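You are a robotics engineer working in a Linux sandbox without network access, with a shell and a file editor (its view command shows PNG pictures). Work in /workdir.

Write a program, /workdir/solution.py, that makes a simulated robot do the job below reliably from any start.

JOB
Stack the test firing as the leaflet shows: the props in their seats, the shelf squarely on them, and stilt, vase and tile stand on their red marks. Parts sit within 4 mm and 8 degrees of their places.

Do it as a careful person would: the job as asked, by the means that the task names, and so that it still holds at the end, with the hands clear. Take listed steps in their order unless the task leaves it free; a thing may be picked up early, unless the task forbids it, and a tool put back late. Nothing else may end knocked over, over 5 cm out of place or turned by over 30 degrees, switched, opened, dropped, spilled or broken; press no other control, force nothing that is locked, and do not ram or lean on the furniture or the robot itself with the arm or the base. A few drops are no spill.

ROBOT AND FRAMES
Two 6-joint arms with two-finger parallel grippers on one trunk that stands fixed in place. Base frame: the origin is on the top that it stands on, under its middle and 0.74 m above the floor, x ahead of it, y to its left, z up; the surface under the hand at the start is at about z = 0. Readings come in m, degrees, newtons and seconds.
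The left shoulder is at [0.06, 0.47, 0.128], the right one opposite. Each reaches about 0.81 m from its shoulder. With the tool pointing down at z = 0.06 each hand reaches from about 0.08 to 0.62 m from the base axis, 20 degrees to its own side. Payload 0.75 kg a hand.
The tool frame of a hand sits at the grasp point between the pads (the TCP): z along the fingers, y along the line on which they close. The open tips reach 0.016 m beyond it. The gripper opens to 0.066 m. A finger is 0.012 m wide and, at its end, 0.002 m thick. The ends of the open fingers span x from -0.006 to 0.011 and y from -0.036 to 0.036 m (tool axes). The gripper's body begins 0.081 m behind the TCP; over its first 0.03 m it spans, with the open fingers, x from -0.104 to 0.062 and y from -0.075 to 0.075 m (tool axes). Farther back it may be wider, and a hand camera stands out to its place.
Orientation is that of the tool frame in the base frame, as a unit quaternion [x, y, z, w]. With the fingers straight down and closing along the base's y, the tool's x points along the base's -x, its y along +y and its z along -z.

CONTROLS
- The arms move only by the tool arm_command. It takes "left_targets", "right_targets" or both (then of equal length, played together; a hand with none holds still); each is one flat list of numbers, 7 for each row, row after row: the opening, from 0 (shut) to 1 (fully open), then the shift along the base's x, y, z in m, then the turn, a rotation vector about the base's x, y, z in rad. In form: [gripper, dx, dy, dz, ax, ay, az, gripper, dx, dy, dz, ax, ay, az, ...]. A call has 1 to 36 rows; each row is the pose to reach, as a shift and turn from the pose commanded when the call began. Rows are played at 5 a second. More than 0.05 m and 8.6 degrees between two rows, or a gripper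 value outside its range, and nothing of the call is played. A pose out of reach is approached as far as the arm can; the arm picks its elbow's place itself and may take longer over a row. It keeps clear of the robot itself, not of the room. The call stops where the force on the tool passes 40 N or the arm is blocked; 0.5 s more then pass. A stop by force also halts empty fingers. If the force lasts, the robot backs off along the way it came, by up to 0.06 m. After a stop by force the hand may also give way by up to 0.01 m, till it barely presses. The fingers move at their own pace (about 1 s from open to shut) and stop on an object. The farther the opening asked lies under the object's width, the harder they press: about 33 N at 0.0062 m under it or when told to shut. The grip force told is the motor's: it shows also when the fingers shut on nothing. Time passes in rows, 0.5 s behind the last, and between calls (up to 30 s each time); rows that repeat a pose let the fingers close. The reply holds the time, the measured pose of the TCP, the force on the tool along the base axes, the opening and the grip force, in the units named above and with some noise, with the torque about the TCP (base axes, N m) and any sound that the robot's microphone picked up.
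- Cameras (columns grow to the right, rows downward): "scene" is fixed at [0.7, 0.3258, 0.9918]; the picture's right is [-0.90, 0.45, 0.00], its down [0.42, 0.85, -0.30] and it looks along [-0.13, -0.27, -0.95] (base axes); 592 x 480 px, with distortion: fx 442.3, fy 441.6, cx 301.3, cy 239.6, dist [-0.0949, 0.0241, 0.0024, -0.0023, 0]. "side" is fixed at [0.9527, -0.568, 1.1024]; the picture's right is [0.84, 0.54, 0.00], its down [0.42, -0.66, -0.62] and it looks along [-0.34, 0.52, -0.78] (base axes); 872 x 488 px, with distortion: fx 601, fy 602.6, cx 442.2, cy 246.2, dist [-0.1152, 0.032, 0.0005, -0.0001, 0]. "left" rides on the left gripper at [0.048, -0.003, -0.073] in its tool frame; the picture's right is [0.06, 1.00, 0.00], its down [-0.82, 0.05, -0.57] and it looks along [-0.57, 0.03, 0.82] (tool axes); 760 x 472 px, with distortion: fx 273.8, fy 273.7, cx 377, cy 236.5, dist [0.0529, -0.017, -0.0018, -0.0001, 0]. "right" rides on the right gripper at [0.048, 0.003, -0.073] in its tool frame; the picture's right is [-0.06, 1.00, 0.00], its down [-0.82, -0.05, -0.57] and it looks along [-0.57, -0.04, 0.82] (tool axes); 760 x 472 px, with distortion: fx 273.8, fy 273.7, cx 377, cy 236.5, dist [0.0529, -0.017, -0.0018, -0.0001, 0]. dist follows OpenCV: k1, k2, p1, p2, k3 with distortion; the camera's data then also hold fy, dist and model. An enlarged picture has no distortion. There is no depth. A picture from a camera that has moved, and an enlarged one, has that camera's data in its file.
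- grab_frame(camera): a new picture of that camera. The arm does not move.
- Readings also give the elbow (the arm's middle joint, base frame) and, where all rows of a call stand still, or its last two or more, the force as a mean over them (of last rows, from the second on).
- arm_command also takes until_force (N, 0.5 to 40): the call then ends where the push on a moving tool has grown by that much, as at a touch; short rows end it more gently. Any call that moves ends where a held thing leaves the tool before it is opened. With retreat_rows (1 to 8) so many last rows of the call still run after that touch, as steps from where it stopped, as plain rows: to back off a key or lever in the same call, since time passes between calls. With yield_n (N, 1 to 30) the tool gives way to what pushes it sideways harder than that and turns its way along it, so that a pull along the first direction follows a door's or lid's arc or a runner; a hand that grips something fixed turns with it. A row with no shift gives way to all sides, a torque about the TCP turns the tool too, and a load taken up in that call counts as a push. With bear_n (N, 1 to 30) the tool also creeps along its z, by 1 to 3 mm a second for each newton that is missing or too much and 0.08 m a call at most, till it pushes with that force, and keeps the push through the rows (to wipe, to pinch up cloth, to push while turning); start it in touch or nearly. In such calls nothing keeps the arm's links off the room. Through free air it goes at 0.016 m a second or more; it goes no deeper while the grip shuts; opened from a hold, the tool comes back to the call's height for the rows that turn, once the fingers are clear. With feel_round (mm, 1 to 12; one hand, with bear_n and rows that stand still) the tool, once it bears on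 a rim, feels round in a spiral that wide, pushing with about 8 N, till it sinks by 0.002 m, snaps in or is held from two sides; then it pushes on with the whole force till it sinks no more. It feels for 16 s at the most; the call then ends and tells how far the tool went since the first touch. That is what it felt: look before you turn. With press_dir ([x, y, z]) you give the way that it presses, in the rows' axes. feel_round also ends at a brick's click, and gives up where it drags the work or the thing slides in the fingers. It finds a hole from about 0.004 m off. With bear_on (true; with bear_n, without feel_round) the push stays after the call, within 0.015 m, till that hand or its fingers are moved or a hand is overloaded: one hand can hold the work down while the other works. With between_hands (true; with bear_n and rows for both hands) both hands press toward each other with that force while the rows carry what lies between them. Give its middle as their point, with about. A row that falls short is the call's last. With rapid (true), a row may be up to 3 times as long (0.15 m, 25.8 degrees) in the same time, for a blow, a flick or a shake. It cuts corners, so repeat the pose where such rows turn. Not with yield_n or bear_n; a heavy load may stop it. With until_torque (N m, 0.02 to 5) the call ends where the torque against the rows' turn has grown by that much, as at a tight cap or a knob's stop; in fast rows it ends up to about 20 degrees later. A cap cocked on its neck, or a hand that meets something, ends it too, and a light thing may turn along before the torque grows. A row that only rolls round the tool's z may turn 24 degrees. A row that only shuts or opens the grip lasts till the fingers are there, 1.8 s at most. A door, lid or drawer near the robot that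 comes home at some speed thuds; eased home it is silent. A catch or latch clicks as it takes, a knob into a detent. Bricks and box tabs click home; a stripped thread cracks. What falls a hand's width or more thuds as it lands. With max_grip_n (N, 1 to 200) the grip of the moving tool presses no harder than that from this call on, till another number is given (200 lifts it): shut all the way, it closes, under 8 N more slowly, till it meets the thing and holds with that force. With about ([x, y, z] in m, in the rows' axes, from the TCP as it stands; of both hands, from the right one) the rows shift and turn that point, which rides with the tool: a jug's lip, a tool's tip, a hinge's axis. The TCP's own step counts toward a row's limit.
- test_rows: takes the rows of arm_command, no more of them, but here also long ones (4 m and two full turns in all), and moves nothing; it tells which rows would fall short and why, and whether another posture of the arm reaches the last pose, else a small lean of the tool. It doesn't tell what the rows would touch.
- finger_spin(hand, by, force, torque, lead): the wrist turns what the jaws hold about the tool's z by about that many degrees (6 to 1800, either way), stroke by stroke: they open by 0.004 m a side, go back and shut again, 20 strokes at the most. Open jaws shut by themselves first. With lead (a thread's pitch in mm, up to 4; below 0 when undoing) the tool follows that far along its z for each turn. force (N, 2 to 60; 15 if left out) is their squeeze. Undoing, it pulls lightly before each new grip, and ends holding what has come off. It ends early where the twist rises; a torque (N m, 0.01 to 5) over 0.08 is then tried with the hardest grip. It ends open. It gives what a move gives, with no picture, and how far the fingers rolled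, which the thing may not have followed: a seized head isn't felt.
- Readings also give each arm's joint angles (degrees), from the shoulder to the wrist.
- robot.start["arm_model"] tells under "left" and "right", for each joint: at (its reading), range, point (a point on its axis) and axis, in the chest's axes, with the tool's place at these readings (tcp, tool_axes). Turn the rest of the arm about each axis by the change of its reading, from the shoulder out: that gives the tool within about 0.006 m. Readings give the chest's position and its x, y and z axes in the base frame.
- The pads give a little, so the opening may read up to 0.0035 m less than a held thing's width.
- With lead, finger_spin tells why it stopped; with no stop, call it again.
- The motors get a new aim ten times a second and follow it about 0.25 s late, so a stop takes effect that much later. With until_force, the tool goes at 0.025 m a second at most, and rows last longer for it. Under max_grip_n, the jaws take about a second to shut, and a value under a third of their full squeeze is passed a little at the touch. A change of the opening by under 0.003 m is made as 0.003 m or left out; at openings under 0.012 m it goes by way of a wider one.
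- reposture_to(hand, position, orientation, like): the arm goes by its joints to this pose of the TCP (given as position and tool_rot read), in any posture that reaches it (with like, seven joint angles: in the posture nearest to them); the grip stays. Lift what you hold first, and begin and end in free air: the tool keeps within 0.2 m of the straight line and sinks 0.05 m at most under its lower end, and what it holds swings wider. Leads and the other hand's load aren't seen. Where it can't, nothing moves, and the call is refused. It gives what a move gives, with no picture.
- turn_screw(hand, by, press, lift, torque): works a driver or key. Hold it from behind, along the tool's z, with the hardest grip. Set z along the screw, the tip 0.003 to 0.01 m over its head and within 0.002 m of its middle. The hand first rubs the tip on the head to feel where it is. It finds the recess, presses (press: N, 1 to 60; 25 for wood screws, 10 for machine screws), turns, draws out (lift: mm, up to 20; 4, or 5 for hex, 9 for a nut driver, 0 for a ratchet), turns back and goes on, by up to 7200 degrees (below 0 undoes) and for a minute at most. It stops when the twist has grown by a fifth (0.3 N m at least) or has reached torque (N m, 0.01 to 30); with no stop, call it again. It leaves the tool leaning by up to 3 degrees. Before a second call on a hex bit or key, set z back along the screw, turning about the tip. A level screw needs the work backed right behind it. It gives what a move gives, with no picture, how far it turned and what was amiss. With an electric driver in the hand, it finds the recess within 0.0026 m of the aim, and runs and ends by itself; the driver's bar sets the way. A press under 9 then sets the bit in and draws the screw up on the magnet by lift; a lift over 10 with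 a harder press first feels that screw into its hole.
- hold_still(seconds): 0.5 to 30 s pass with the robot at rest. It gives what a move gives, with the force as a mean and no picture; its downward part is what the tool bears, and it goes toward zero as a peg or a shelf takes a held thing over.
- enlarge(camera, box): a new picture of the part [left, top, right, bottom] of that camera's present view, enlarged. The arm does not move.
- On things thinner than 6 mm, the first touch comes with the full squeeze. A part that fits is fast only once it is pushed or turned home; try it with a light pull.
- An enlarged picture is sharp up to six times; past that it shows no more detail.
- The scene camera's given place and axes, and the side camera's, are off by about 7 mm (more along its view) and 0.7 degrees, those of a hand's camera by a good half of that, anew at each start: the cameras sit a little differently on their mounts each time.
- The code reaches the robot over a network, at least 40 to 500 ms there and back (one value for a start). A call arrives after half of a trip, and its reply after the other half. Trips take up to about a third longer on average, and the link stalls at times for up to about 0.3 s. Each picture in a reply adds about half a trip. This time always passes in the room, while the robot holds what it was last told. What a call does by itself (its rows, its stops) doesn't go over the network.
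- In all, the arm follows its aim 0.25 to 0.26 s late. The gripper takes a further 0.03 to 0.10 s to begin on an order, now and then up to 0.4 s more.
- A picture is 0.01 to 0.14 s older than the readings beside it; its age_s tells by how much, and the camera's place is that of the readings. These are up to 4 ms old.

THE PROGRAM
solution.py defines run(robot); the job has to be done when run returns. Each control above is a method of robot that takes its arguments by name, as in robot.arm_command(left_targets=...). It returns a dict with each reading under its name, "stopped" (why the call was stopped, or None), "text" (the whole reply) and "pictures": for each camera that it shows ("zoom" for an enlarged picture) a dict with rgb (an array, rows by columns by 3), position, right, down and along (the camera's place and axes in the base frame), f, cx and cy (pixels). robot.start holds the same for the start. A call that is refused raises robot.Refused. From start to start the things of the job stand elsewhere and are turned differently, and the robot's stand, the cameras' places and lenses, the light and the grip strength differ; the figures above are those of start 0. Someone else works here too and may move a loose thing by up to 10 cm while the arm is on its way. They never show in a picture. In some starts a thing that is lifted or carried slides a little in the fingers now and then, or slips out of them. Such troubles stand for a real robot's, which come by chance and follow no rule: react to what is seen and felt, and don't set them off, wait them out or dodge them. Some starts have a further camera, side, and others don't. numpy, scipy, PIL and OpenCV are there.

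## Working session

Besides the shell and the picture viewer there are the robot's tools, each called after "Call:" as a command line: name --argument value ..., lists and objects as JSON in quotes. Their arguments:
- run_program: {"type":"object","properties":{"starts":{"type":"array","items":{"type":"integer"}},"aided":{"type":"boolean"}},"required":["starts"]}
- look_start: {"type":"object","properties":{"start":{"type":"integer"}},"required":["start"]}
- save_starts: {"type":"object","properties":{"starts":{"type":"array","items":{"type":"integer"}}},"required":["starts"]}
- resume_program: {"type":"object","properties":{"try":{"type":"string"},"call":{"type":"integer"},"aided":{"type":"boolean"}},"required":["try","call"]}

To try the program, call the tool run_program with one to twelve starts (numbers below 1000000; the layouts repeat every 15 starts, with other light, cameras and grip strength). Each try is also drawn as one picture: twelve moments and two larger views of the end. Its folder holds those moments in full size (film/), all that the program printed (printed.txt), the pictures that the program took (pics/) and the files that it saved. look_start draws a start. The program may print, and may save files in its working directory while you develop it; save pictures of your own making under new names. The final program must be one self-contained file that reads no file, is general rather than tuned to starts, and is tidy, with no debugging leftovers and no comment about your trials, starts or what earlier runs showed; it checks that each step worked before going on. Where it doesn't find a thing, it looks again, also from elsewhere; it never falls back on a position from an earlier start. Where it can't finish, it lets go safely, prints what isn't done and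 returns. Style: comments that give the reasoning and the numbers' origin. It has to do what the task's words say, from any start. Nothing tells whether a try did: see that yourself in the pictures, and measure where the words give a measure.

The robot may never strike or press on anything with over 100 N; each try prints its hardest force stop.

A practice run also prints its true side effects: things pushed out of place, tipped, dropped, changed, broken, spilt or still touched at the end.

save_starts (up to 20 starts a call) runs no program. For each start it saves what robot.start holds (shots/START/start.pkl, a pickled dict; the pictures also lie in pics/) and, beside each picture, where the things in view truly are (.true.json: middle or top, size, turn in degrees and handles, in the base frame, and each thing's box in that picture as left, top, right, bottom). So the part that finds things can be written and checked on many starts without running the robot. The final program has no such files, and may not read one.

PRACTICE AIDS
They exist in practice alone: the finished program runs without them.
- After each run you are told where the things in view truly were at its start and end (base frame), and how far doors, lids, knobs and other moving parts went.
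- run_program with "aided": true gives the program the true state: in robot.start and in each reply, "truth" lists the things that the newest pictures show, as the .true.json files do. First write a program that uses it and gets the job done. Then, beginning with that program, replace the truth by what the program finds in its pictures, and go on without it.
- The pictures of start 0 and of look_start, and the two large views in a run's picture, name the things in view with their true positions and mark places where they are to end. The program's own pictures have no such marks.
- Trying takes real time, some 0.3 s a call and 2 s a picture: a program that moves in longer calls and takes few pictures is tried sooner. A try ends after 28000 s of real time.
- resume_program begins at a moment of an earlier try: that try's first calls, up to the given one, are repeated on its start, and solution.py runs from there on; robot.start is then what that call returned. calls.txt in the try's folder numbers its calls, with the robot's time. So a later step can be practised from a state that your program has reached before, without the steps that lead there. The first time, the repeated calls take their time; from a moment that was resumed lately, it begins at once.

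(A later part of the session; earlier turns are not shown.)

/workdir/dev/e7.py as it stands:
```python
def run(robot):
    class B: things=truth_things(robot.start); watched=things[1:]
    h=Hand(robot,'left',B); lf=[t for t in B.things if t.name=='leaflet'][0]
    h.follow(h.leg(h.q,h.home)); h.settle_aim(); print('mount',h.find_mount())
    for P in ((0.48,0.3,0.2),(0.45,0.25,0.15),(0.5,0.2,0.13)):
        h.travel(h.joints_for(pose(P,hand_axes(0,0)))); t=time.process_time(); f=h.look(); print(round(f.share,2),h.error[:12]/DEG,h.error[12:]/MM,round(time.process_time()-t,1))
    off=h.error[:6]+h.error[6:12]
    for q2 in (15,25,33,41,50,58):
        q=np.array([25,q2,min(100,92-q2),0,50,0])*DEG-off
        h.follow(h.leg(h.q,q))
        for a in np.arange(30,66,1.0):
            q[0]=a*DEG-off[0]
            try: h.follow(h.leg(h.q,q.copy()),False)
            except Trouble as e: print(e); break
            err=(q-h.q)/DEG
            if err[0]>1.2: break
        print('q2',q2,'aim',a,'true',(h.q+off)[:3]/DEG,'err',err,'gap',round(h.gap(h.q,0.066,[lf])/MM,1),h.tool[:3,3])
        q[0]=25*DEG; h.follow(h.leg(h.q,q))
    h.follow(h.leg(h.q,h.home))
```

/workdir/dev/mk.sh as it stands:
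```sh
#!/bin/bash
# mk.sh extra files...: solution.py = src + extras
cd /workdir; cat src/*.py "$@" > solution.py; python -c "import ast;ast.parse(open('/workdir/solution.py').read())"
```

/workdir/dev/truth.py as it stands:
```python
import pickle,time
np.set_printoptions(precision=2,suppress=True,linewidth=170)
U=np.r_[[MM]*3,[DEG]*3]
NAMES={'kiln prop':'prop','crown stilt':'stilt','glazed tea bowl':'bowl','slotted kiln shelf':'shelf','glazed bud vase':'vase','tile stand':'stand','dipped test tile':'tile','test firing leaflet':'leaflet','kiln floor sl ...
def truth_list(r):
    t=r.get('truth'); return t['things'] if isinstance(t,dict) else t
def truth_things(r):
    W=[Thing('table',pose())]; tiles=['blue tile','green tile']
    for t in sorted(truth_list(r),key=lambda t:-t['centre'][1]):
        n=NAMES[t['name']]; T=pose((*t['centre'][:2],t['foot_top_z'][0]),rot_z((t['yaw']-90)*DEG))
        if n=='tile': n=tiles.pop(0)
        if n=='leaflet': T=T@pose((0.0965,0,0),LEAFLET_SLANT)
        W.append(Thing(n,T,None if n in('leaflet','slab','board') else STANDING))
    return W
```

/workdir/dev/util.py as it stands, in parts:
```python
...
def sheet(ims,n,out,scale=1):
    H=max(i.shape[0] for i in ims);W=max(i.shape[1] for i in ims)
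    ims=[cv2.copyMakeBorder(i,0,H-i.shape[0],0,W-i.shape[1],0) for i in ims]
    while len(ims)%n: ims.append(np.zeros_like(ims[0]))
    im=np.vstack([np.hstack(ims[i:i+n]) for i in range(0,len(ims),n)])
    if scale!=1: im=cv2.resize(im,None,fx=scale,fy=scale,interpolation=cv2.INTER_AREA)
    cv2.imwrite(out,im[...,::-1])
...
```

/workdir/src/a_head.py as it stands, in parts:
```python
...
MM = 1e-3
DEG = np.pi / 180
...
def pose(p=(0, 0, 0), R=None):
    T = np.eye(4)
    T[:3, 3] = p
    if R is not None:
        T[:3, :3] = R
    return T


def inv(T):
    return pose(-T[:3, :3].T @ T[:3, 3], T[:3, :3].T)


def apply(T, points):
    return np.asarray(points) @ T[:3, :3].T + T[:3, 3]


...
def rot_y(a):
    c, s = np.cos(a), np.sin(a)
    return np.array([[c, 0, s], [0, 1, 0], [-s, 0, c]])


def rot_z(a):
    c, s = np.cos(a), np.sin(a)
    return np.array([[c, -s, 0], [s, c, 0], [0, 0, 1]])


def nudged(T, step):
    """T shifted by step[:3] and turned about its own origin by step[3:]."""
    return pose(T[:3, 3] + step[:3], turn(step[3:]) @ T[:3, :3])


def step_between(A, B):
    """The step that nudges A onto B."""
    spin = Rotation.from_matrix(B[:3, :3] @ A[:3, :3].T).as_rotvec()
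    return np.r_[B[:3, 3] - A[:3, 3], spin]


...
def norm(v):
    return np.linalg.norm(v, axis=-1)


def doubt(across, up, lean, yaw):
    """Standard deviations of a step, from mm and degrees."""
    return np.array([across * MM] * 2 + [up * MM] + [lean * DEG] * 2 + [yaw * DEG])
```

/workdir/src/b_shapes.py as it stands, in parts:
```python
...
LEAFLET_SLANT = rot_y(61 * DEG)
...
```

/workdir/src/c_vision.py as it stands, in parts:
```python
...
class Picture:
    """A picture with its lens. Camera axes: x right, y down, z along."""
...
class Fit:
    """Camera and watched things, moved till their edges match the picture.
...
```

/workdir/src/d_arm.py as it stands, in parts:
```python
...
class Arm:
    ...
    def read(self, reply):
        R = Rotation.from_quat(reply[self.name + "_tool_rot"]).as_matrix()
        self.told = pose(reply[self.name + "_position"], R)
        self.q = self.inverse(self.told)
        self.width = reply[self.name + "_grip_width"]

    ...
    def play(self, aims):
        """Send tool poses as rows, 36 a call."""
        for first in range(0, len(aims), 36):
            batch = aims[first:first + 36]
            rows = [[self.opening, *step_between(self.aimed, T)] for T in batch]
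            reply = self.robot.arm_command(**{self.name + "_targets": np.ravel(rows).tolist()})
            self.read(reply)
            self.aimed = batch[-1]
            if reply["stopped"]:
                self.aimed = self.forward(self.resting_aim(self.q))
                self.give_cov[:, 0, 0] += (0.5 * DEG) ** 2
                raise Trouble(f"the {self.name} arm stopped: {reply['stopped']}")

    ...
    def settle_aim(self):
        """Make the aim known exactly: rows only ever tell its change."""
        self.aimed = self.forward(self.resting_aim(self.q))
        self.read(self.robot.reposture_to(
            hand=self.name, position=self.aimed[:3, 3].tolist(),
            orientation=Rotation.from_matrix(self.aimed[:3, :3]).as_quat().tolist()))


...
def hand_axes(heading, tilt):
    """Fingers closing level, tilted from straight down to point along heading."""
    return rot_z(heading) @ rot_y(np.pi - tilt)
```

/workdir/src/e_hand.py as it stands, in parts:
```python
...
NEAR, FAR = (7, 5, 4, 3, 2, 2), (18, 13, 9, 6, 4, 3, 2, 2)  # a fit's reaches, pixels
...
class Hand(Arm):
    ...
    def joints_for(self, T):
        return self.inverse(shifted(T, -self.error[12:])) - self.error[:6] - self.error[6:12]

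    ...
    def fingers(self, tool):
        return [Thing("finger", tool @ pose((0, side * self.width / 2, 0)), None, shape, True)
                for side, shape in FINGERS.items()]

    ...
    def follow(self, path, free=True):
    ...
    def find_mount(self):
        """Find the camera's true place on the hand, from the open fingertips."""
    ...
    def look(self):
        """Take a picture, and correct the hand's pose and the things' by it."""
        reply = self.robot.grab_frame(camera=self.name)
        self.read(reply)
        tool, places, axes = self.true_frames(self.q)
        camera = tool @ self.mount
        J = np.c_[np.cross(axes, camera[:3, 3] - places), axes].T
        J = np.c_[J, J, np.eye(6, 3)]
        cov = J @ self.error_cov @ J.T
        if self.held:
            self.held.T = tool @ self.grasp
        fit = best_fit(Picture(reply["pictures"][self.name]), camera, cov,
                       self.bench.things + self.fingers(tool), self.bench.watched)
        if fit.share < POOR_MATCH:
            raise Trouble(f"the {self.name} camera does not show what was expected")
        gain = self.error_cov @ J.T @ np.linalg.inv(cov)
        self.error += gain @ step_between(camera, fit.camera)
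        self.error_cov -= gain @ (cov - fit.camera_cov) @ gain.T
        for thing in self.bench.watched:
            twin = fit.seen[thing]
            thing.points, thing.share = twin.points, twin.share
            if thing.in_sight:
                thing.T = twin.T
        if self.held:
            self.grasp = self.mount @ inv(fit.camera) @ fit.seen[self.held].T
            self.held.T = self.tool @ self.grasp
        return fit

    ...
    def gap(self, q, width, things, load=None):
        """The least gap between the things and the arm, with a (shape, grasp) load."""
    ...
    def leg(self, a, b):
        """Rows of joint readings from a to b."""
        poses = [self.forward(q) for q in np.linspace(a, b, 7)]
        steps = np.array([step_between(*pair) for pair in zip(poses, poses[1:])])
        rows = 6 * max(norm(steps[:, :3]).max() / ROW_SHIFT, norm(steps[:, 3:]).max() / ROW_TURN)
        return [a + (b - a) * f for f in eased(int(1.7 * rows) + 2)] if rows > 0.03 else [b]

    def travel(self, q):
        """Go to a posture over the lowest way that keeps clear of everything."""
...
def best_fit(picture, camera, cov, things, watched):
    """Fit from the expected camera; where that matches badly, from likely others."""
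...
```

Call:
run_program --starts '[14,8]' --aided true

```text
start 14: the program crashed; ended at 15 s after 5 calls; force stops 0; side effects: none; picture: runs/013_start14/film.png
truly, at the start (base frame, m): kiln prop middle [0.54, -0.205, 0.044], turned 90.0 degrees; kiln prop middle [0.528, -0.143, 0.044], turned 90.0 degrees; kiln prop middle [0.54, -0.081, 0.044], turned 90.0 degrees; crown stilt middle [0.54, 0.25, 0.019], turned 90.0 degrees; glazed tea bowl middle [0.54, 0.345, 0.03], turned 90.0 degrees; slotted kiln shelf middle [0.4, 0.325, 0.047], turned 90.0 degrees; glazed bud vase middle [0.385, -0.2, 0.047], turned 90.0 degrees; tile stand middle [0.457, -0.11, 0.021], turned 90.0 degrees; dipped test tile middle [0.37, -0.06, 0.042], turned 90.0 degrees; dipped test tile middle [0.37, -0.12, 0.042], turned 90.0 degrees; test firing leaflet middle [0.193, 0.155, 0.133], turned 88.0 degrees; kiln floor slab middle [0.435, 0.09, 0.027], turned 90.0 degrees; kiln ware board middle [0.455, 0.09, 0.021], turned 90.0 degrees
truly, at the end (base frame, m): kiln prop middle [0.54, -0.205, 0.044], turned 90.0 degrees; kiln prop middle [0.528, -0.143, 0.044], turned 90.0 degrees; kiln prop middle [0.54, -0.081, 0.044], turned 90.0 degrees; crown stilt middle [0.54, 0.25, 0.019], turned 90.0 degrees; glazed tea bowl middle [0.54, 0.345, 0.03], turned 90.0 degrees; slotted kiln shelf middle [0.4, 0.325, 0.047], turned 90.0 degrees; glazed bud vase middle [0.385, -0.2, 0.047], turned 90.0 degrees; tile stand middle [0.457, -0.11, 0.021], turned 90.0 degrees; dipped test tile middle [0.37, -0.06, 0.042], turned 90.0 degrees; dipped test tile middle [0.37, -0.12, 0.042], turned 90.0 degrees; kiln floor slab middle [0.435, 0.09, 0.027], turned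 90.0 degrees; kiln ware board middle [0.455, 0.09, 0.021], turned 90.0 degrees; test firing leaflet middle [0.193, 0.155, 0.133], turned 88.0 degrees
mount 1.0
Traceback (most recent call last):
  File "solution.py", line 1087, in run
    h.travel(h.joints_for(pose(P,hand_axes(0,0)))); t=time.process_time(); f=h.look(); print(round(f.share,2),h.error[:12]/DEG,h.error[12:]/MM,round(time.process_time()-t,1))
                                                                             ~~~~~~^^
  File "solution.py", line 865, in look
    self.read(reply)
    ~~~~~~~~~^^^^^^^
  File "solution.py", line 699, in read
    R = Rotation.from_quat(reply[self.name + "_tool_rot"]).as_matrix()
                           ~~~~~^^^^^^^^^^^^^^^^^^^^^^^^^
KeyError: 'left_tool_rot'

start 8: the program crashed; ended at 16 s after 6 calls; force stops 0; side effects: none; picture: runs/013_start8/film.png
truly, at the start (base frame, m): kiln prop middle [0.54, -0.205, 0.044], turned 90.0 degrees; kiln prop middle [0.528, -0.143, 0.044], turned 90.0 degrees; kiln prop middle [0.54, -0.081, 0.044], turned 90.0 degrees; crown stilt middle [0.54, 0.25, 0.019], turned 90.0 degrees; glazed tea bowl middle [0.54, 0.345, 0.03], turned 90.0 degrees; slotted kiln shelf middle [0.4, 0.325, 0.047], turned 90.0 degrees; glazed bud vase middle [0.385, -0.2, 0.047], turned 90.0 degrees; tile stand middle [0.457, -0.11, 0.021], turned 90.0 degrees; dipped test tile middle [0.37, -0.06, 0.042], turned 90.0 degrees; dipped test tile middle [0.37, -0.12, 0.042], turned 90.0 degrees; kiln floor slab middle [0.435, 0.09, 0.027], turned 90.0 degrees; test firing leaflet middle [0.164, 0.157, 0.133], turned 91.0 degrees; kiln ware board middle [0.455, 0.09, 0.021], turned 90.0 degrees
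truly, at the end (base frame, m): kiln prop middle [0.54, -0.205, 0.044], turned 90.0 degrees; kiln prop middle [0.528, -0.143, 0.044], turned 90.0 degrees; kiln prop middle [0.54, -0.081, 0.044], turned 90.0 degrees; crown stilt middle [0.54, 0.25, 0.019], turned 90.0 degrees; glazed tea bowl middle [0.54, 0.345, 0.03], turned 90.0 degrees; slotted kiln shelf middle [0.4, 0.325, 0.047], turned 90.0 degrees; glazed bud vase middle [0.385, -0.2, 0.047], turned 90.0 degrees; tile stand middle [0.457, -0.11, 0.021], turned 90.0 degrees; dipped test tile middle [0.37, -0.06, 0.042], turned 90.0 degrees; dipped test tile middle [0.37, -0.12, 0.042], turned 90.0 degrees; kiln floor slab middle [0.435, 0.09, 0.027], turned 90.0 degrees; kiln ware board middle [0.455, 0.09, 0.021], turned 90.0 degrees; test firing leaflet middle [0.164, 0.157, 0.133], turned 91.0 degrees
mount 0.9946524064171123
Traceback (most recent call last):
  File "solution.py", line 1087, in run
    h.travel(h.joints_for(pose(P,hand_axes(0,0)))); t=time.process_time(); f=h.look(); print(round(f.share,2),h.error[:12]/DEG,h.error[12:]/MM,round(time.process_time()-t,1))
                                                                             ~~~~~~^^
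  File "solution.py", line 865, in look
    self.read(reply)
    ~~~~~~~~~^^^^^^^
  File "solution.py", line 699, in read
    R = Rotation.from_quat(reply[self.name + "_tool_rot"]).as_matrix()
                           ~~~~~^^^^^^^^^^^^^^^^^^^^^^^^^
KeyError: 'left_tool_rot'
```

```bash
cd /workdir; python - <<'E'
p='/workdir/src/e_hand.py'; s=open(p).read()
s=s.replace('''        reply = self.robot.grab_frame(camera=self.name)
        self.read(reply)
''','''        picture = Picture(self.robot.grab_frame(camera=self.name)["pictures"][self.name])
''').replace('''        fit = best_fit(Picture(reply["pictures"][self.name]), camera, cov,
                       self.bench.things + self.fingers(tool), self.bench.watched)''','''        things = self.bench.things + self.fingers(tool)
        fit = best_fit(picture, camera, cov, things, self.bench.watched)''')
open(p,'w').write(s)
E
dev/mk.sh dev/truth.py dev/e7.py
```

```text
(no output)
```

Call:
run_program --starts '[14]' --aided true

```text
start 14: the program ran to its end; ended at 410 s after 224 calls; force stops 0; side effects: none; picture: runs/014_start14/film.png
truly, at the start (base frame, m): kiln prop middle [0.54, -0.205, 0.044], turned 90.0 degrees; kiln prop middle [0.528, -0.143, 0.044], turned 90.0 degrees; kiln prop middle [0.54, -0.081, 0.044], turned 90.0 degrees; crown stilt middle [0.54, 0.25, 0.019], turned 90.0 degrees; glazed tea bowl middle [0.54, 0.345, 0.03], turned 90.0 degrees; slotted kiln shelf middle [0.4, 0.325, 0.047], turned 90.0 degrees; glazed bud vase middle [0.385, -0.2, 0.047], turned 90.0 degrees; tile stand middle [0.457, -0.11, 0.021], turned 90.0 degrees; dipped test tile middle [0.37, -0.06, 0.042], turned 90.0 degrees; dipped test tile middle [0.37, -0.12, 0.042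], turned 90.0 degrees; test firing leaflet middle [0.193, 0.155, 0.133], turned 88.0 degrees; kiln floor slab middle [0.435, 0.09, 0.027], turned 90.0 degrees; kiln ware board middle [0.455, 0.09, 0.021], turned 90.0 degrees
truly, at the end (base frame, m): kiln prop middle [0.54, -0.205, 0.044], turned 90.0 degrees; kiln prop middle [0.528, -0.143, 0.044], turned 90.0 degrees; kiln prop middle [0.54, -0.081, 0.044], turned 90.0 degrees; crown stilt middle [0.54, 0.25, 0.019], turned 90.0 degrees; glazed tea bowl middle [0.54, 0.345, 0.03], turned 90.0 degrees; slotted kiln shelf middle [0.4, 0.325, 0.047], turned 90.0 degrees; glazed bud vase middle [0.385, -0.2, 0.047], turned 90.0 degrees; tile stand middle [0.457, -0.11, 0.021], turned 90.0 degrees; dipped test tile middle [0.37, -0.06, 0.042], turned 90.0 degrees; dipped test tile middle [0.393, -0.108, 0.026], turned 125.0 degrees; kiln floor slab middle [0.435, 0.09, 0.027], turned 90.0 degrees; test firing leaflet middle [0.162, 0.129, 0.133], turned 97.0 degrees; kiln ware board middle [0.455, 0.09, 0.021], turned 90.0 degrees
mount 1.0
0.97 [ 1.36 -0.09  0.04 -2.67 -2.56 -2.75  0.04 -0.    0.   -0.04 -0.04 -0.04] [-8.72  2.56 -0.51] 0.3
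0.97 [ 0.87  0.16 -0.35 -2.73 -2.39 -3.13 -0.01  0.04 -0.02 -0.06 -0.03  0.04] [-11.15  -0.74  -0.76] 0.1
0.91 [ 0.67 -0.09 -0.   -2.73 -2.47 -3.37 -0.02  0.01 -0.01 -0.04  0.   -0.02] [-10.69  -2.68  -0.84] 0.2
q2 15 aim 65.0 true [64.93 14.97 77.12] err [ 0.07  0.03 -0.12 -0.19  0.21  0.03] gap 30.0 [ 0.29 -0.04  0.23]
q2 25 aim 65.0 true [64.62 24.93 66.95] err [ 0.38  0.07  0.05 -0.06  0.01 -0.14] gap 17.4 [ 0.31 -0.08  0.21]
q2 33 aim 60.0 true [58.4  33.   58.96] err [ 1.6   0.    0.04  0.17 -0.41 -0.21] gap -7.4 [ 0.38 -0.07  0.18]
q2 41 aim 59.0 true [57.01 41.   50.91] err [ 1.99  0.    0.09  0.16 -0.53  0.1 ] gap -33.6 [ 0.41 -0.09  0.15]
q2 50 aim 62.0 true [60.   50.   42.15] err [ 2.    0.   -0.15 -0.29 -0.14  0.25] gap -26.6 [ 0.39 -0.13  0.1 ]
q2 58 aim 64.0 true [62.56 52.31 46.22] err [  1.44   5.69 -12.22  -0.17   6.21   0.43] gap -33.3 [ 0.37 -0.15  0.06]
```

```bash
cd /workdir; cat > dev/e7.py <<'E'
def run(robot):
    class B: things=truth_things(robot.start); watched=things[1:]
    h=Hand(robot,'left',B); lf=[t for t in B.things if t.name=='leaflet'][0]
    h.follow(h.leg(h.q,h.home)); h.settle_aim(); h.find_mount()
    for P in ((0.48,0.3,0.2),(0.45,0.25,0.15),(0.5,0.2,0.13),(0.4,0.35,0.13)):
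        h.travel(h.joints_for(pose(P,hand_axes(0,0)))); f=h.look()
    print(h.error[:6]/DEG,h.error[12:]/MM)
    off=h.error[:6]+h.error[6:12]
    def now():
        r=robot.grab_frame(camera='scene'); t=[t for t in truth_list(r) if 'leaflet' in t['name']][0]
        return pose((*t['centre'][:2],0),rot_z((t['yaw']-90)*DEG))@pose((0.0965,0,0),LEAFLET_SLANT),t
    a=30
    for q2 in (22,28,34,40,46,52,58):
        q=np.array([a,q2,max(15,80-q2),0,40,0])*DEG-off
        h.follow(h.leg(h.q,q)); T0,t0=now()
        for a in np.arange(a+3,72,2.0):
            q[0]=a*DEG-off[0]
            h.follow(h.leg(h.q,q.copy()),False); T,t=now()
            if norm(np.subtract(t['centre'],t0['centre']))>0.0015: break
        lf.T=T; qt=h.q+off
        L=pose(h.shoulder+h.error[12:],rot_z(-qt[0])@rot_y(qt[1]))
        print('q2',q2,'true',qt[:2]/DEG,t['centre'],t['yaw'],'corner in link',apply(inv(L)@T,(-.303,.21,0))/MM,'gap',round(h.gap(h.q,0.066,[lf])/MM,1))
        a=min(a,60)-14; q[0]=a*DEG-off[0]; h.follow(h.leg(h.q,q))
    q[0]=10*DEG; h.follow(h.leg(h.q,q)); h.follow(h.leg(h.q,h.home))
E
dev/mk.sh dev/truth.py dev/e7.py
```

```text
(no output)
```

Call:
run_program --starts '[14,1]' --aided true

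```text
start 14: the program crashed; ended at 65 s after 48 calls; force stops 0; side effects: none; picture: runs/015_start14/film.png
truly, at the start (base frame, m): kiln prop middle [0.54, -0.205, 0.044], turned 90.0 degrees; kiln prop middle [0.528, -0.143, 0.044], turned 90.0 degrees; kiln prop middle [0.54, -0.081, 0.044], turned 90.0 degrees; crown stilt middle [0.54, 0.25, 0.019], turned 90.0 degrees; glazed tea bowl middle [0.54, 0.345, 0.03], turned 90.0 degrees; slotted kiln shelf middle [0.4, 0.325, 0.047], turned 90.0 degrees; glazed bud vase middle [0.385, -0.2, 0.047], turned 90.0 degrees; tile stand middle [0.457, -0.11, 0.021], turned 90.0 degrees; dipped test tile middle [0.37, -0.06, 0.042], turned 90.0 degrees; dipped test tile middle [0.37, -0.12, 0.042], turned 90.0 degrees; test firing leaflet middle [0.193, 0.155, 0.133], turned 88.0 degrees; kiln floor slab middle [0.435, 0.09, 0.027], turned 90.0 degrees; kiln ware board middle [0.455, 0.09, 0.021], turned 90.0 degrees
truly, at the end (base frame, m): kiln prop middle [0.54, -0.205, 0.044], turned 90.0 degrees; kiln prop middle [0.528, -0.143, 0.044], turned 90.0 degrees; kiln prop middle [0.54, -0.081, 0.044], turned 90.0 degrees; crown stilt middle [0.54, 0.25, 0.019], turned 90.0 degrees; glazed tea bowl middle [0.54, 0.345, 0.03], turned 90.0 degrees; slotted kiln shelf middle [0.4, 0.325, 0.047], turned 90.0 degrees; glazed bud vase middle [0.385, -0.2, 0.047], turned 90.0 degrees; tile stand middle [0.457, -0.11, 0.021], turned 90.0 degrees; dipped test tile middle [0.37, -0.06, 0.042], turned 90.0 degrees; dipped test tile middle [0.37, -0.12, 0.042], turned 90.0 degrees; kiln floor slab middle [0.435, 0.09, 0.027], turned 90.0 degrees; test firing leaflet middle [0.193, 0.155,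 0.133], turned 88.0 degrees; kiln ware board middle [0.455, 0.09, 0.021], turned 90.0 degrees
[ 1.   -0.13  0.14 -2.64 -2.65 -2.96] [-9.11  0.13 -0.45]
Traceback (most recent call last):
  File "solution.py", line 1098, in run
    h.follow(h.leg(h.q,q.copy()),False); T,t=now()
    ~~~~~~~~^^^^^^^^^^^^^^^^^^^^^^^^^^^
  File "solution.py", line 837, in follow
    super().follow(path, free)
    ~~~~~~~~~~~~~~^^^^^^^^^^^^
  File "solution.py", line 738, in follow
    self.play(aims + [aims[-1]] * 2 + [self.forward(self.resting_aim(path[-1]))])
    ~~~~~~~~~^^^^^^^^^^^^^^^^^^^^^^^^^^^^^^^^^^^^^^^^^^^^^^^^^^^^^^^^^^^^^^^^^^^^
  File "solution.py", line 719, in play
    reply = self.robot.arm_command(**{self.name + "_targets": np.ravel(rows).tolist()})
Refused: row 1 steps farther than a row can; nothing moved

start 1: the program crashed; ended at 75 s after 46 calls; force stops 0; side effects: none; picture: runs/015_start1/film.png
truly, at the start (base frame, m): kiln prop middle [0.54, -0.205, 0.044], turned 90.0 degrees; kiln prop middle [0.528, -0.143, 0.044], turned 90.0 degrees; kiln prop middle [0.54, -0.081, 0.044], turned 90.0 degrees; crown stilt middle [0.54, 0.25, 0.019], turned 90.0 degrees; glazed tea bowl middle [0.54, 0.345, 0.03], turned 90.0 degrees; slotted kiln shelf middle [0.4, 0.325, 0.047], turned 90.0 degrees; glazed bud vase middle [0.385, -0.2, 0.047], turned 90.0 degrees; tile stand middle [0.457, -0.11, 0.021], turned 90.0 degrees; dipped test tile middle [0.37, -0.06, 0.042], turned 90.0 degrees; dipped test tile middle [0.37, -0.12, 0.042], turned 90.0 degrees; test firing leaflet middle [0.19, 0.134, 0.133], turned 88.0 degrees; kiln floor slab middle [0.435, 0.09, 0.027], turned 90.0 degrees; kiln ware board middle [0.455, 0.09, 0.021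], turned 90.0 degrees
truly, at the end (base frame, m): kiln prop middle [0.54, -0.205, 0.044], turned 90.0 degrees; kiln prop middle [0.528, -0.143, 0.044], turned 90.0 degrees; kiln prop middle [0.54, -0.081, 0.044], turned 90.0 degrees; crown stilt middle [0.54, 0.25, 0.019], turned 90.0 degrees; glazed tea bowl middle [0.54, 0.345, 0.03], turned 90.0 degrees; slotted kiln shelf middle [0.4, 0.325, 0.047], turned 90.0 degrees; glazed bud vase middle [0.385, -0.2, 0.047], turned 90.0 degrees; tile stand middle [0.457, -0.11, 0.021], turned 90.0 degrees; dipped test tile middle [0.37, -0.06, 0.042], turned 90.0 degrees; dipped test tile middle [0.37, -0.12, 0.042], turned 90.0 degrees; kiln floor slab middle [0.435, 0.09, 0.027], turned 90.0 degrees; test firing leaflet middle [0.19, 0.134, 0.133], turned 88.0 degrees; kiln ware board middle [0.455, 0.09, 0.021], turned 90.0 degrees
[ 0.36 -0.31  0.18 -0.49 -1.97 -2.75] [-5.86  1.33 -0.9 ]
Traceback (most recent call last):
  File "solution.py", line 1098, in run
    h.follow(h.leg(h.q,q.copy()),False); T,t=now()
    ~~~~~~~~^^^^^^^^^^^^^^^^^^^^^^^^^^^
  File "solution.py", line 837, in follow
    super().follow(path, free)
    ~~~~~~~~~~~~~~^^^^^^^^^^^^
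  File "solution.py", line 738, in follow
    self.play(aims + [aims[-1]] * 2 + [self.forward(self.resting_aim(path[-1]))])
    ~~~~~~~~~^^^^^^^^^^^^^^^^^^^^^^^^^^^^^^^^^^^^^^^^^^^^^^^^^^^^^^^^^^^^^^^^^^^^
  File "solution.py", line 719, in play
    reply = self.robot.arm_command(**{self.name + "_targets": np.ravel(rows).tolist()})
Refused: row 1 steps farther than a row can; nothing moved
```

```bash
cd /workdir; python - <<'E'
p='/workdir/src/d_arm.py'; s=open(p).read()
s=s.replace('''        """Send tool poses as rows, 36 a call."""
''','''        """Send tool poses as rows: 36 a call, each under 50 mm and 8.6 degrees."""
        steps = [(a, step_between(a, b)) for a, b in zip([self.aimed, *aims], aims)]
        aims = [nudged(a, step * (k + 1) / n) for a, step in steps
                for n in [int(max(norm(step[:3]) / (48 * MM), norm(step[3:]) / (8.4 * DEG))) + 1]
                for k in range(n)]
''')
open(p,'w').write(s)
p='/workdir/dev/e7.py'; s=open(p).read()
s=s.replace("    h.follow(h.leg(h.q,h.home)); h.settle_aim()","    r=Hand(robot,'right',B); r.follow(r.leg(r.q,r.home))\n    h.follow(h.leg(h.q,h.home)); h.settle_aim()")
s=s.replace("(22,28,34,40,46,52,58)","(28,34,40,46,52,58)").replace("a=30","a=34")
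open(p,'w').write(s)
E
dev/mk.sh dev/truth.py dev/e7.py
```

```text
(no output)
```

Call:
run_program --starts '[14]' --aided true

```text
start 14: the program crashed; ended at 40 s after 14 calls; force stops 0; side effects: none; picture: runs/016_start14/film.png
truly, at the start (base frame, m): kiln prop middle [0.54, -0.205, 0.044], turned 90.0 degrees; kiln prop middle [0.528, -0.143, 0.044], turned 90.0 degrees; kiln prop middle [0.54, -0.081, 0.044], turned 90.0 degrees; crown stilt middle [0.54, 0.25, 0.019], turned 90.0 degrees; glazed tea bowl middle [0.54, 0.345, 0.03], turned 90.0 degrees; slotted kiln shelf middle [0.4, 0.325, 0.047], turned 90.0 degrees; glazed bud vase middle [0.385, -0.2, 0.047], turned 90.0 degrees; tile stand middle [0.457, -0.11, 0.021], turned 90.0 degrees; dipped test tile middle [0.37, -0.06, 0.042], turned 90.0 degrees; dipped test tile middle [0.37, -0.12, 0.042], turned 90.0 degrees; test firing leaflet middle [0.193, 0.155, 0.133], turned 88.0 degrees; kiln floor slab middle [0.435, 0.09, 0.027], turned 90.0 degrees; kiln ware board middle [0.455, 0.09, 0.021], turned 90.0 degrees
truly, at the end (base frame, m): kiln prop middle [0.54, -0.205, 0.044], turned 90.0 degrees; kiln prop middle [0.528, -0.143, 0.044], turned 90.0 degrees; kiln prop middle [0.54, -0.081, 0.044], turned 90.0 degrees; crown stilt middle [0.54, 0.25, 0.019], turned 90.0 degrees; glazed tea bowl middle [0.54, 0.345, 0.03], turned 90.0 degrees; slotted kiln shelf middle [0.4, 0.325, 0.047], turned 90.0 degrees; glazed bud vase middle [0.385, -0.2, 0.047], turned 90.0 degrees; tile stand middle [0.457, -0.11, 0.021], turned 90.0 degrees; dipped test tile middle [0.37, -0.06, 0.042], turned 90.0 degrees; dipped test tile middle [0.37, -0.12, 0.042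], turned 90.0 degrees; kiln floor slab middle [0.435, 0.09, 0.027], turned 90.0 degrees; kiln ware board middle [0.455, 0.09, 0.021], turned 90.0 degrees
[ 0.89 -0.09 -0.01 -2.63 -2.46 -3.09] [-9.46 -0.57 -0.89]
Traceback (most recent call last):
  File "solution.py", line 1100, in run
    h.follow(h.leg(h.q,q)); T0,t0=now()
                                  ~~~^^
  File "solution.py", line 1095, in now
    r=robot.grab_frame(camera='scene'); t=[t for t in truth_list(r) if 'leaflet' in t['name']][0]
                                          ~~~~~~~~~~~~~~~~~~~~~~~~~~~~~~~~~~~~~~~~~~~~~~~~~~~~^^^
IndexError: list index out of range
```

```bash
cd /workdir; python - <<'E'
p='/workdir/dev/e7.py'; s=open(p).read()
s=s.replace("""        r=robot.grab_frame(camera='scene'); t=[t for t in truth_list(r) if 'leaflet' in t['name']][0]
""","""        for c in ('side','scene','left','right'):
            ts=[t for t in truth_list(robot.grab_frame(camera=c)) if 'leaflet' in t['name']]
            if ts: B.t=ts[0]; break
        else: print('unseen')
        t=B.t
""")
open(p,'w').write(s)
E
dev/mk.sh dev/truth.py dev/e7.py
```

```text
(no output)
```

Call:
run_program --starts '[14]' --aided true

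```text
start 14: the program crashed; ended at 40 s after 17 calls; force stops 0; side effects: none; picture: runs/017_start14/film.png
truly, at the start (base frame, m): kiln prop middle [0.54, -0.205, 0.044], turned 90.0 degrees; kiln prop middle [0.528, -0.143, 0.044], turned 90.0 degrees; kiln prop middle [0.54, -0.081, 0.044], turned 90.0 degrees; crown stilt middle [0.54, 0.25, 0.019], turned 90.0 degrees; glazed tea bowl middle [0.54, 0.345, 0.03], turned 90.0 degrees; slotted kiln shelf middle [0.4, 0.325, 0.047], turned 90.0 degrees; glazed bud vase middle [0.385, -0.2, 0.047], turned 90.0 degrees; tile stand middle [0.457, -0.11, 0.021], turned 90.0 degrees; dipped test tile middle [0.37, -0.06, 0.042], turned 90.0 degrees; dipped test tile middle [0.37, -0.12, 0.042], turned 90.0 degrees; test firing leaflet middle [0.193, 0.155, 0.133], turned 88.0 degrees; kiln floor slab middle [0.435, 0.09, 0.027], turned 90.0 degrees; kiln ware board middle [0.455, 0.09, 0.021], turned 90.0 degrees
truly, at the end (base frame, m): kiln prop middle [0.54, -0.205, 0.044], turned 90.0 degrees; kiln prop middle [0.528, -0.143, 0.044], turned 90.0 degrees; kiln prop middle [0.54, -0.081, 0.044], turned 90.0 degrees; crown stilt middle [0.54, 0.25, 0.019], turned 90.0 degrees; glazed tea bowl middle [0.54, 0.345, 0.03], turned 90.0 degrees; slotted kiln shelf middle [0.4, 0.325, 0.047], turned 90.0 degrees; glazed bud vase middle [0.385, -0.2, 0.047], turned 90.0 degrees; tile stand middle [0.457, -0.11, 0.021], turned 90.0 degrees; dipped test tile middle [0.37, -0.06, 0.042], turned 90.0 degrees; dipped test tile middle [0.37, -0.12, 0.042], turned 90.0 degrees; kiln floor slab middle [0.435, 0.09, 0.027], turned 90.0 degrees; kiln ware board middle [0.455, 0.09, 0.021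], turned 90.0 degrees
[ 0.68 -0.27  0.25 -2.6  -2.55 -3.03] [-10.01  -2.31  -0.91]
unseen
Traceback (most recent call last):
  File "solution.py", line 1104, in run
    h.follow(h.leg(h.q,q)); T0,t0=now()
                                  ~~~^^
  File "solution.py", line 1099, in now
    t=B.t
      ^^^
AttributeError: type object 'B' has no attribute 't'
```

```bash
cd /workdir; ls runs/017_start14/pics | tail -12; cd dev; python - <<'E'
exec(open('ld.py').read())
f=sorted(glob.glob('../runs/017_start14/pics/*.png'))[-4:]
sheet([cv2.imread(x)[...,::-1] for x in f],2,'../v/a.png',0.8)
E
```

```text
014_left.json
014_left.png
016_left.json
016_left.png
019_side.json
019_side.png
020_scene.json
020_scene.png
021_left.json
021_left.png
022_right.json
022_right.png
```

View /workdir/v/a.png

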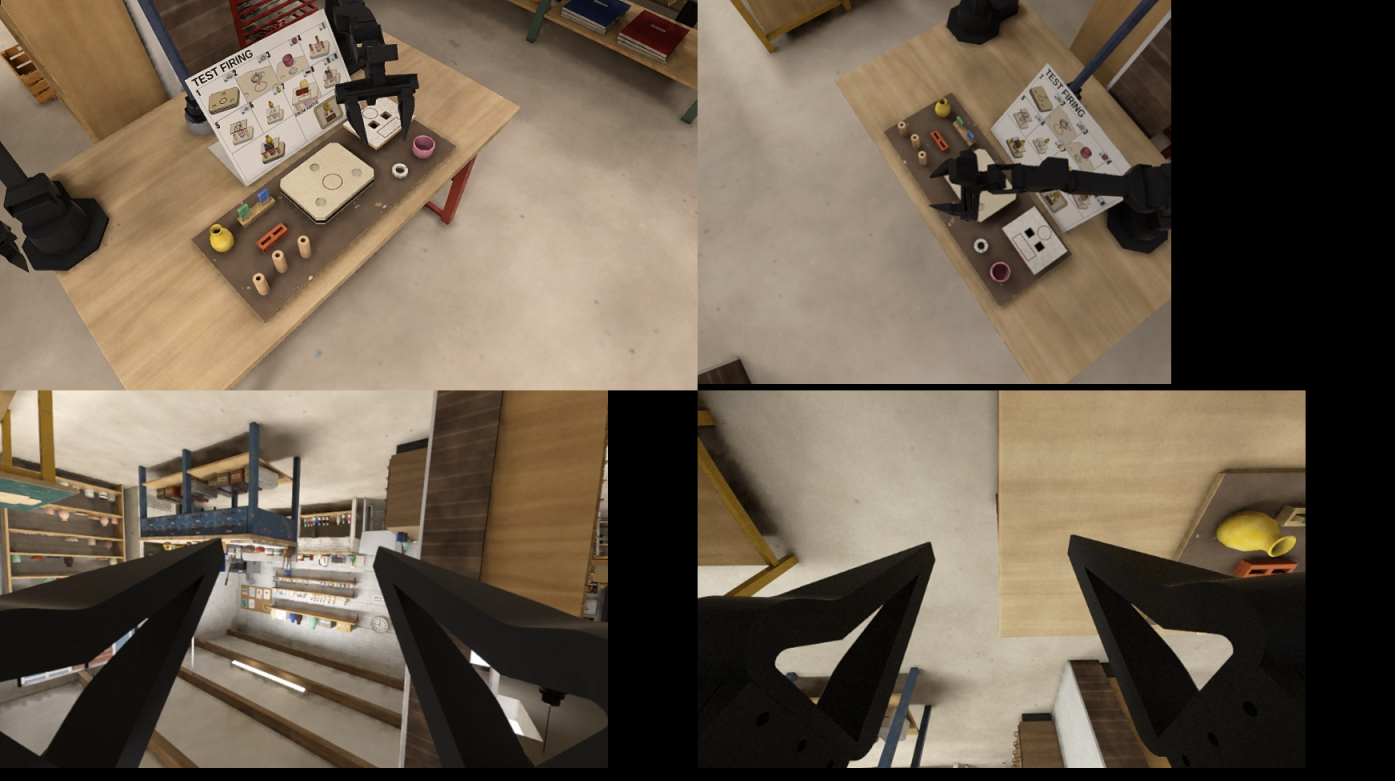

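```bash
cd /workdir; cat > dev/e7.py <<'E'
def run(robot):
    class B: things=truth_things(robot.start); watched=things[1:]
    h=Hand(robot,'left',B); lf=[t for t in B.things if t.name=='leaflet'][0]
    r=Hand(robot,'right',B); r.follow(r.leg(r.q,r.home))
    h.follow(h.leg(h.q,h.home)); h.settle_aim(); h.find_mount()
    P=Picture(robot.grab_frame(camera='side')['pictures']['side'])
    side=best_fit(P,P.told,np.diag(doubt(7,7,.7,.7)**2),B.things,B.watched).camera
    for P in ((0.48,0.3,0.2),(0.45,0.25,0.15),(0.5,0.2,0.13),(0.4,0.35,0.13)):
        h.travel(h.joints_for(pose(P,hand_axes(0,0)))); f=h.look()
    print(h.error[:6]/DEG,h.error[12:]/MM)
    off=h.error[:6]+h.error[6:12]; lf.doubt=doubt(4,.01,.3,1.5)
    def now():
        P=Picture(robot.grab_frame(camera='side')['pictures']['side'])
        f=Fit(P,side,np.diag(doubt(.01,.01,.001,.001)**2),B.things,[lf],NEAR); lf.T=f.seen[lf].T
        return apply(lf.T,(-.303,.21,0))
    a=34
    for q2 in (28,34,40,46,52,58):
        q=np.array([a,q2,max(15,80-q2),0,40,0])*DEG-off
        h.follow(h.leg(h.q,q)); c0=now()
        for a in np.arange(a+3,72,2.0):
            q[0]=a*DEG-off[0]
            h.follow(h.leg(h.q,q.copy()),False); c=now()
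            if norm(c-c0)>0.003: break
        qt=h.q+off
        L=pose(h.shoulder+h.error[12:],rot_z(-qt[0])@rot_y(qt[1]))
        print('q2',q2,'true',qt[:2]/DEG,c/MM,(c-c0)/MM,'corner in link',apply(inv(L),c)/MM,'gap',round(h.gap(h.q,0.066,[lf])/MM,1))
        a=min(a,58)-12; q[0]=a*DEG-off[0]; h.follow(h.leg(h.q,q))
    q[0]=10*DEG; h.follow(h.leg(h.q,q)); h.follow(h.leg(h.q,h.home))
E
dev/mk.sh dev/truth.py dev/e7.py
```

```text
(no output)
```

Call:
run_program --starts '[14]' --aided true

```text
start 14: the program ran to its end; ended at 178 s after 124 calls; force stops 0; side effects: none; picture: runs/018_start14/film.png
truly, at the start (base frame, m): kiln prop middle [0.54, -0.205, 0.044], turned 90.0 degrees; kiln prop middle [0.528, -0.143, 0.044], turned 90.0 degrees; kiln prop middle [0.54, -0.081, 0.044], turned 90.0 degrees; crown stilt middle [0.54, 0.25, 0.019], turned 90.0 degrees; glazed tea bowl middle [0.54, 0.345, 0.03], turned 90.0 degrees; slotted kiln shelf middle [0.4, 0.325, 0.047], turned 90.0 degrees; glazed bud vase middle [0.385, -0.2, 0.047], turned 90.0 degrees; tile stand middle [0.457, -0.11, 0.021], turned 90.0 degrees; dipped test tile middle [0.37, -0.06, 0.042], turned 90.0 degrees; dipped test tile middle [0.37, -0.12, 0.042], turned 90.0 degrees; test firing leaflet middle [0.193, 0.155, 0.133], turned 88.0 degrees; kiln floor slab middle [0.435, 0.09, 0.027], turned 90.0 degrees; kiln ware board middle [0.455, 0.09, 0.021], turned 90.0 degrees
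truly, at the end (base frame, m): kiln prop middle [0.54, -0.205, 0.044], turned 90.0 degrees; kiln prop middle [0.528, -0.143, 0.044], turned 90.0 degrees; kiln prop middle [0.54, -0.081, 0.044], turned 90.0 degrees; crown stilt middle [0.54, 0.25, 0.019], turned 90.0 degrees; glazed tea bowl middle [0.54, 0.345, 0.03], turned 90.0 degrees; slotted kiln shelf middle [0.4, 0.325, 0.047], turned 90.0 degrees; glazed bud vase middle [0.385, -0.2, 0.047], turned 90.0 degrees; tile stand middle [0.457, -0.11, 0.021], turned 90.0 degrees; dipped test tile middle [0.37, -0.06, 0.042], turned 90.0 degrees; dipped test tile middle [0.37, -0.12, 0.042], turned 90.0 degrees
[ 0.9  -0.03 -0.13 -2.6  -2.4  -3.08] [-9.82 -0.23 -1.01]
q2 28 true [70.91 27.87] [144.98 368.05 265.69] [-1.1  -0.05  0.36] corner in link [ 47.62  56.38 182.19] gap 18.2
q2 34 true [71.02 33.92] [145.07 368.08 265.7 ] [ 0.22 -0.31  0.27] corner in link [ 28.04  56.7  186.15] gap 9.2
q2 40 true [48.76 39.8 ] [144.42 360.62 265.42] [-0.75 -7.66 -0.06] corner in link [ 22.23  -1.08 198.83] gap -32.2
q2 46 true [43.93 45.63] [140.31 357.91 264.78] [-4.23 -2.54 -0.32] corner in link [  1.2  -18.04 198.4 ] gap -30.7
q2 52 true [43.17 51.84] [135.05 355.41 263.74] [-5.33 -2.46 -0.97] corner in link [-20.93 -25.35 194.86] gap -27.1
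q2 58 true [43.96 57.96] [127.58 352.1  263.57] [-8.05 -3.39 -0.46] corner in link [-42.89 -30.97 189.1 ] gap -26.3
```

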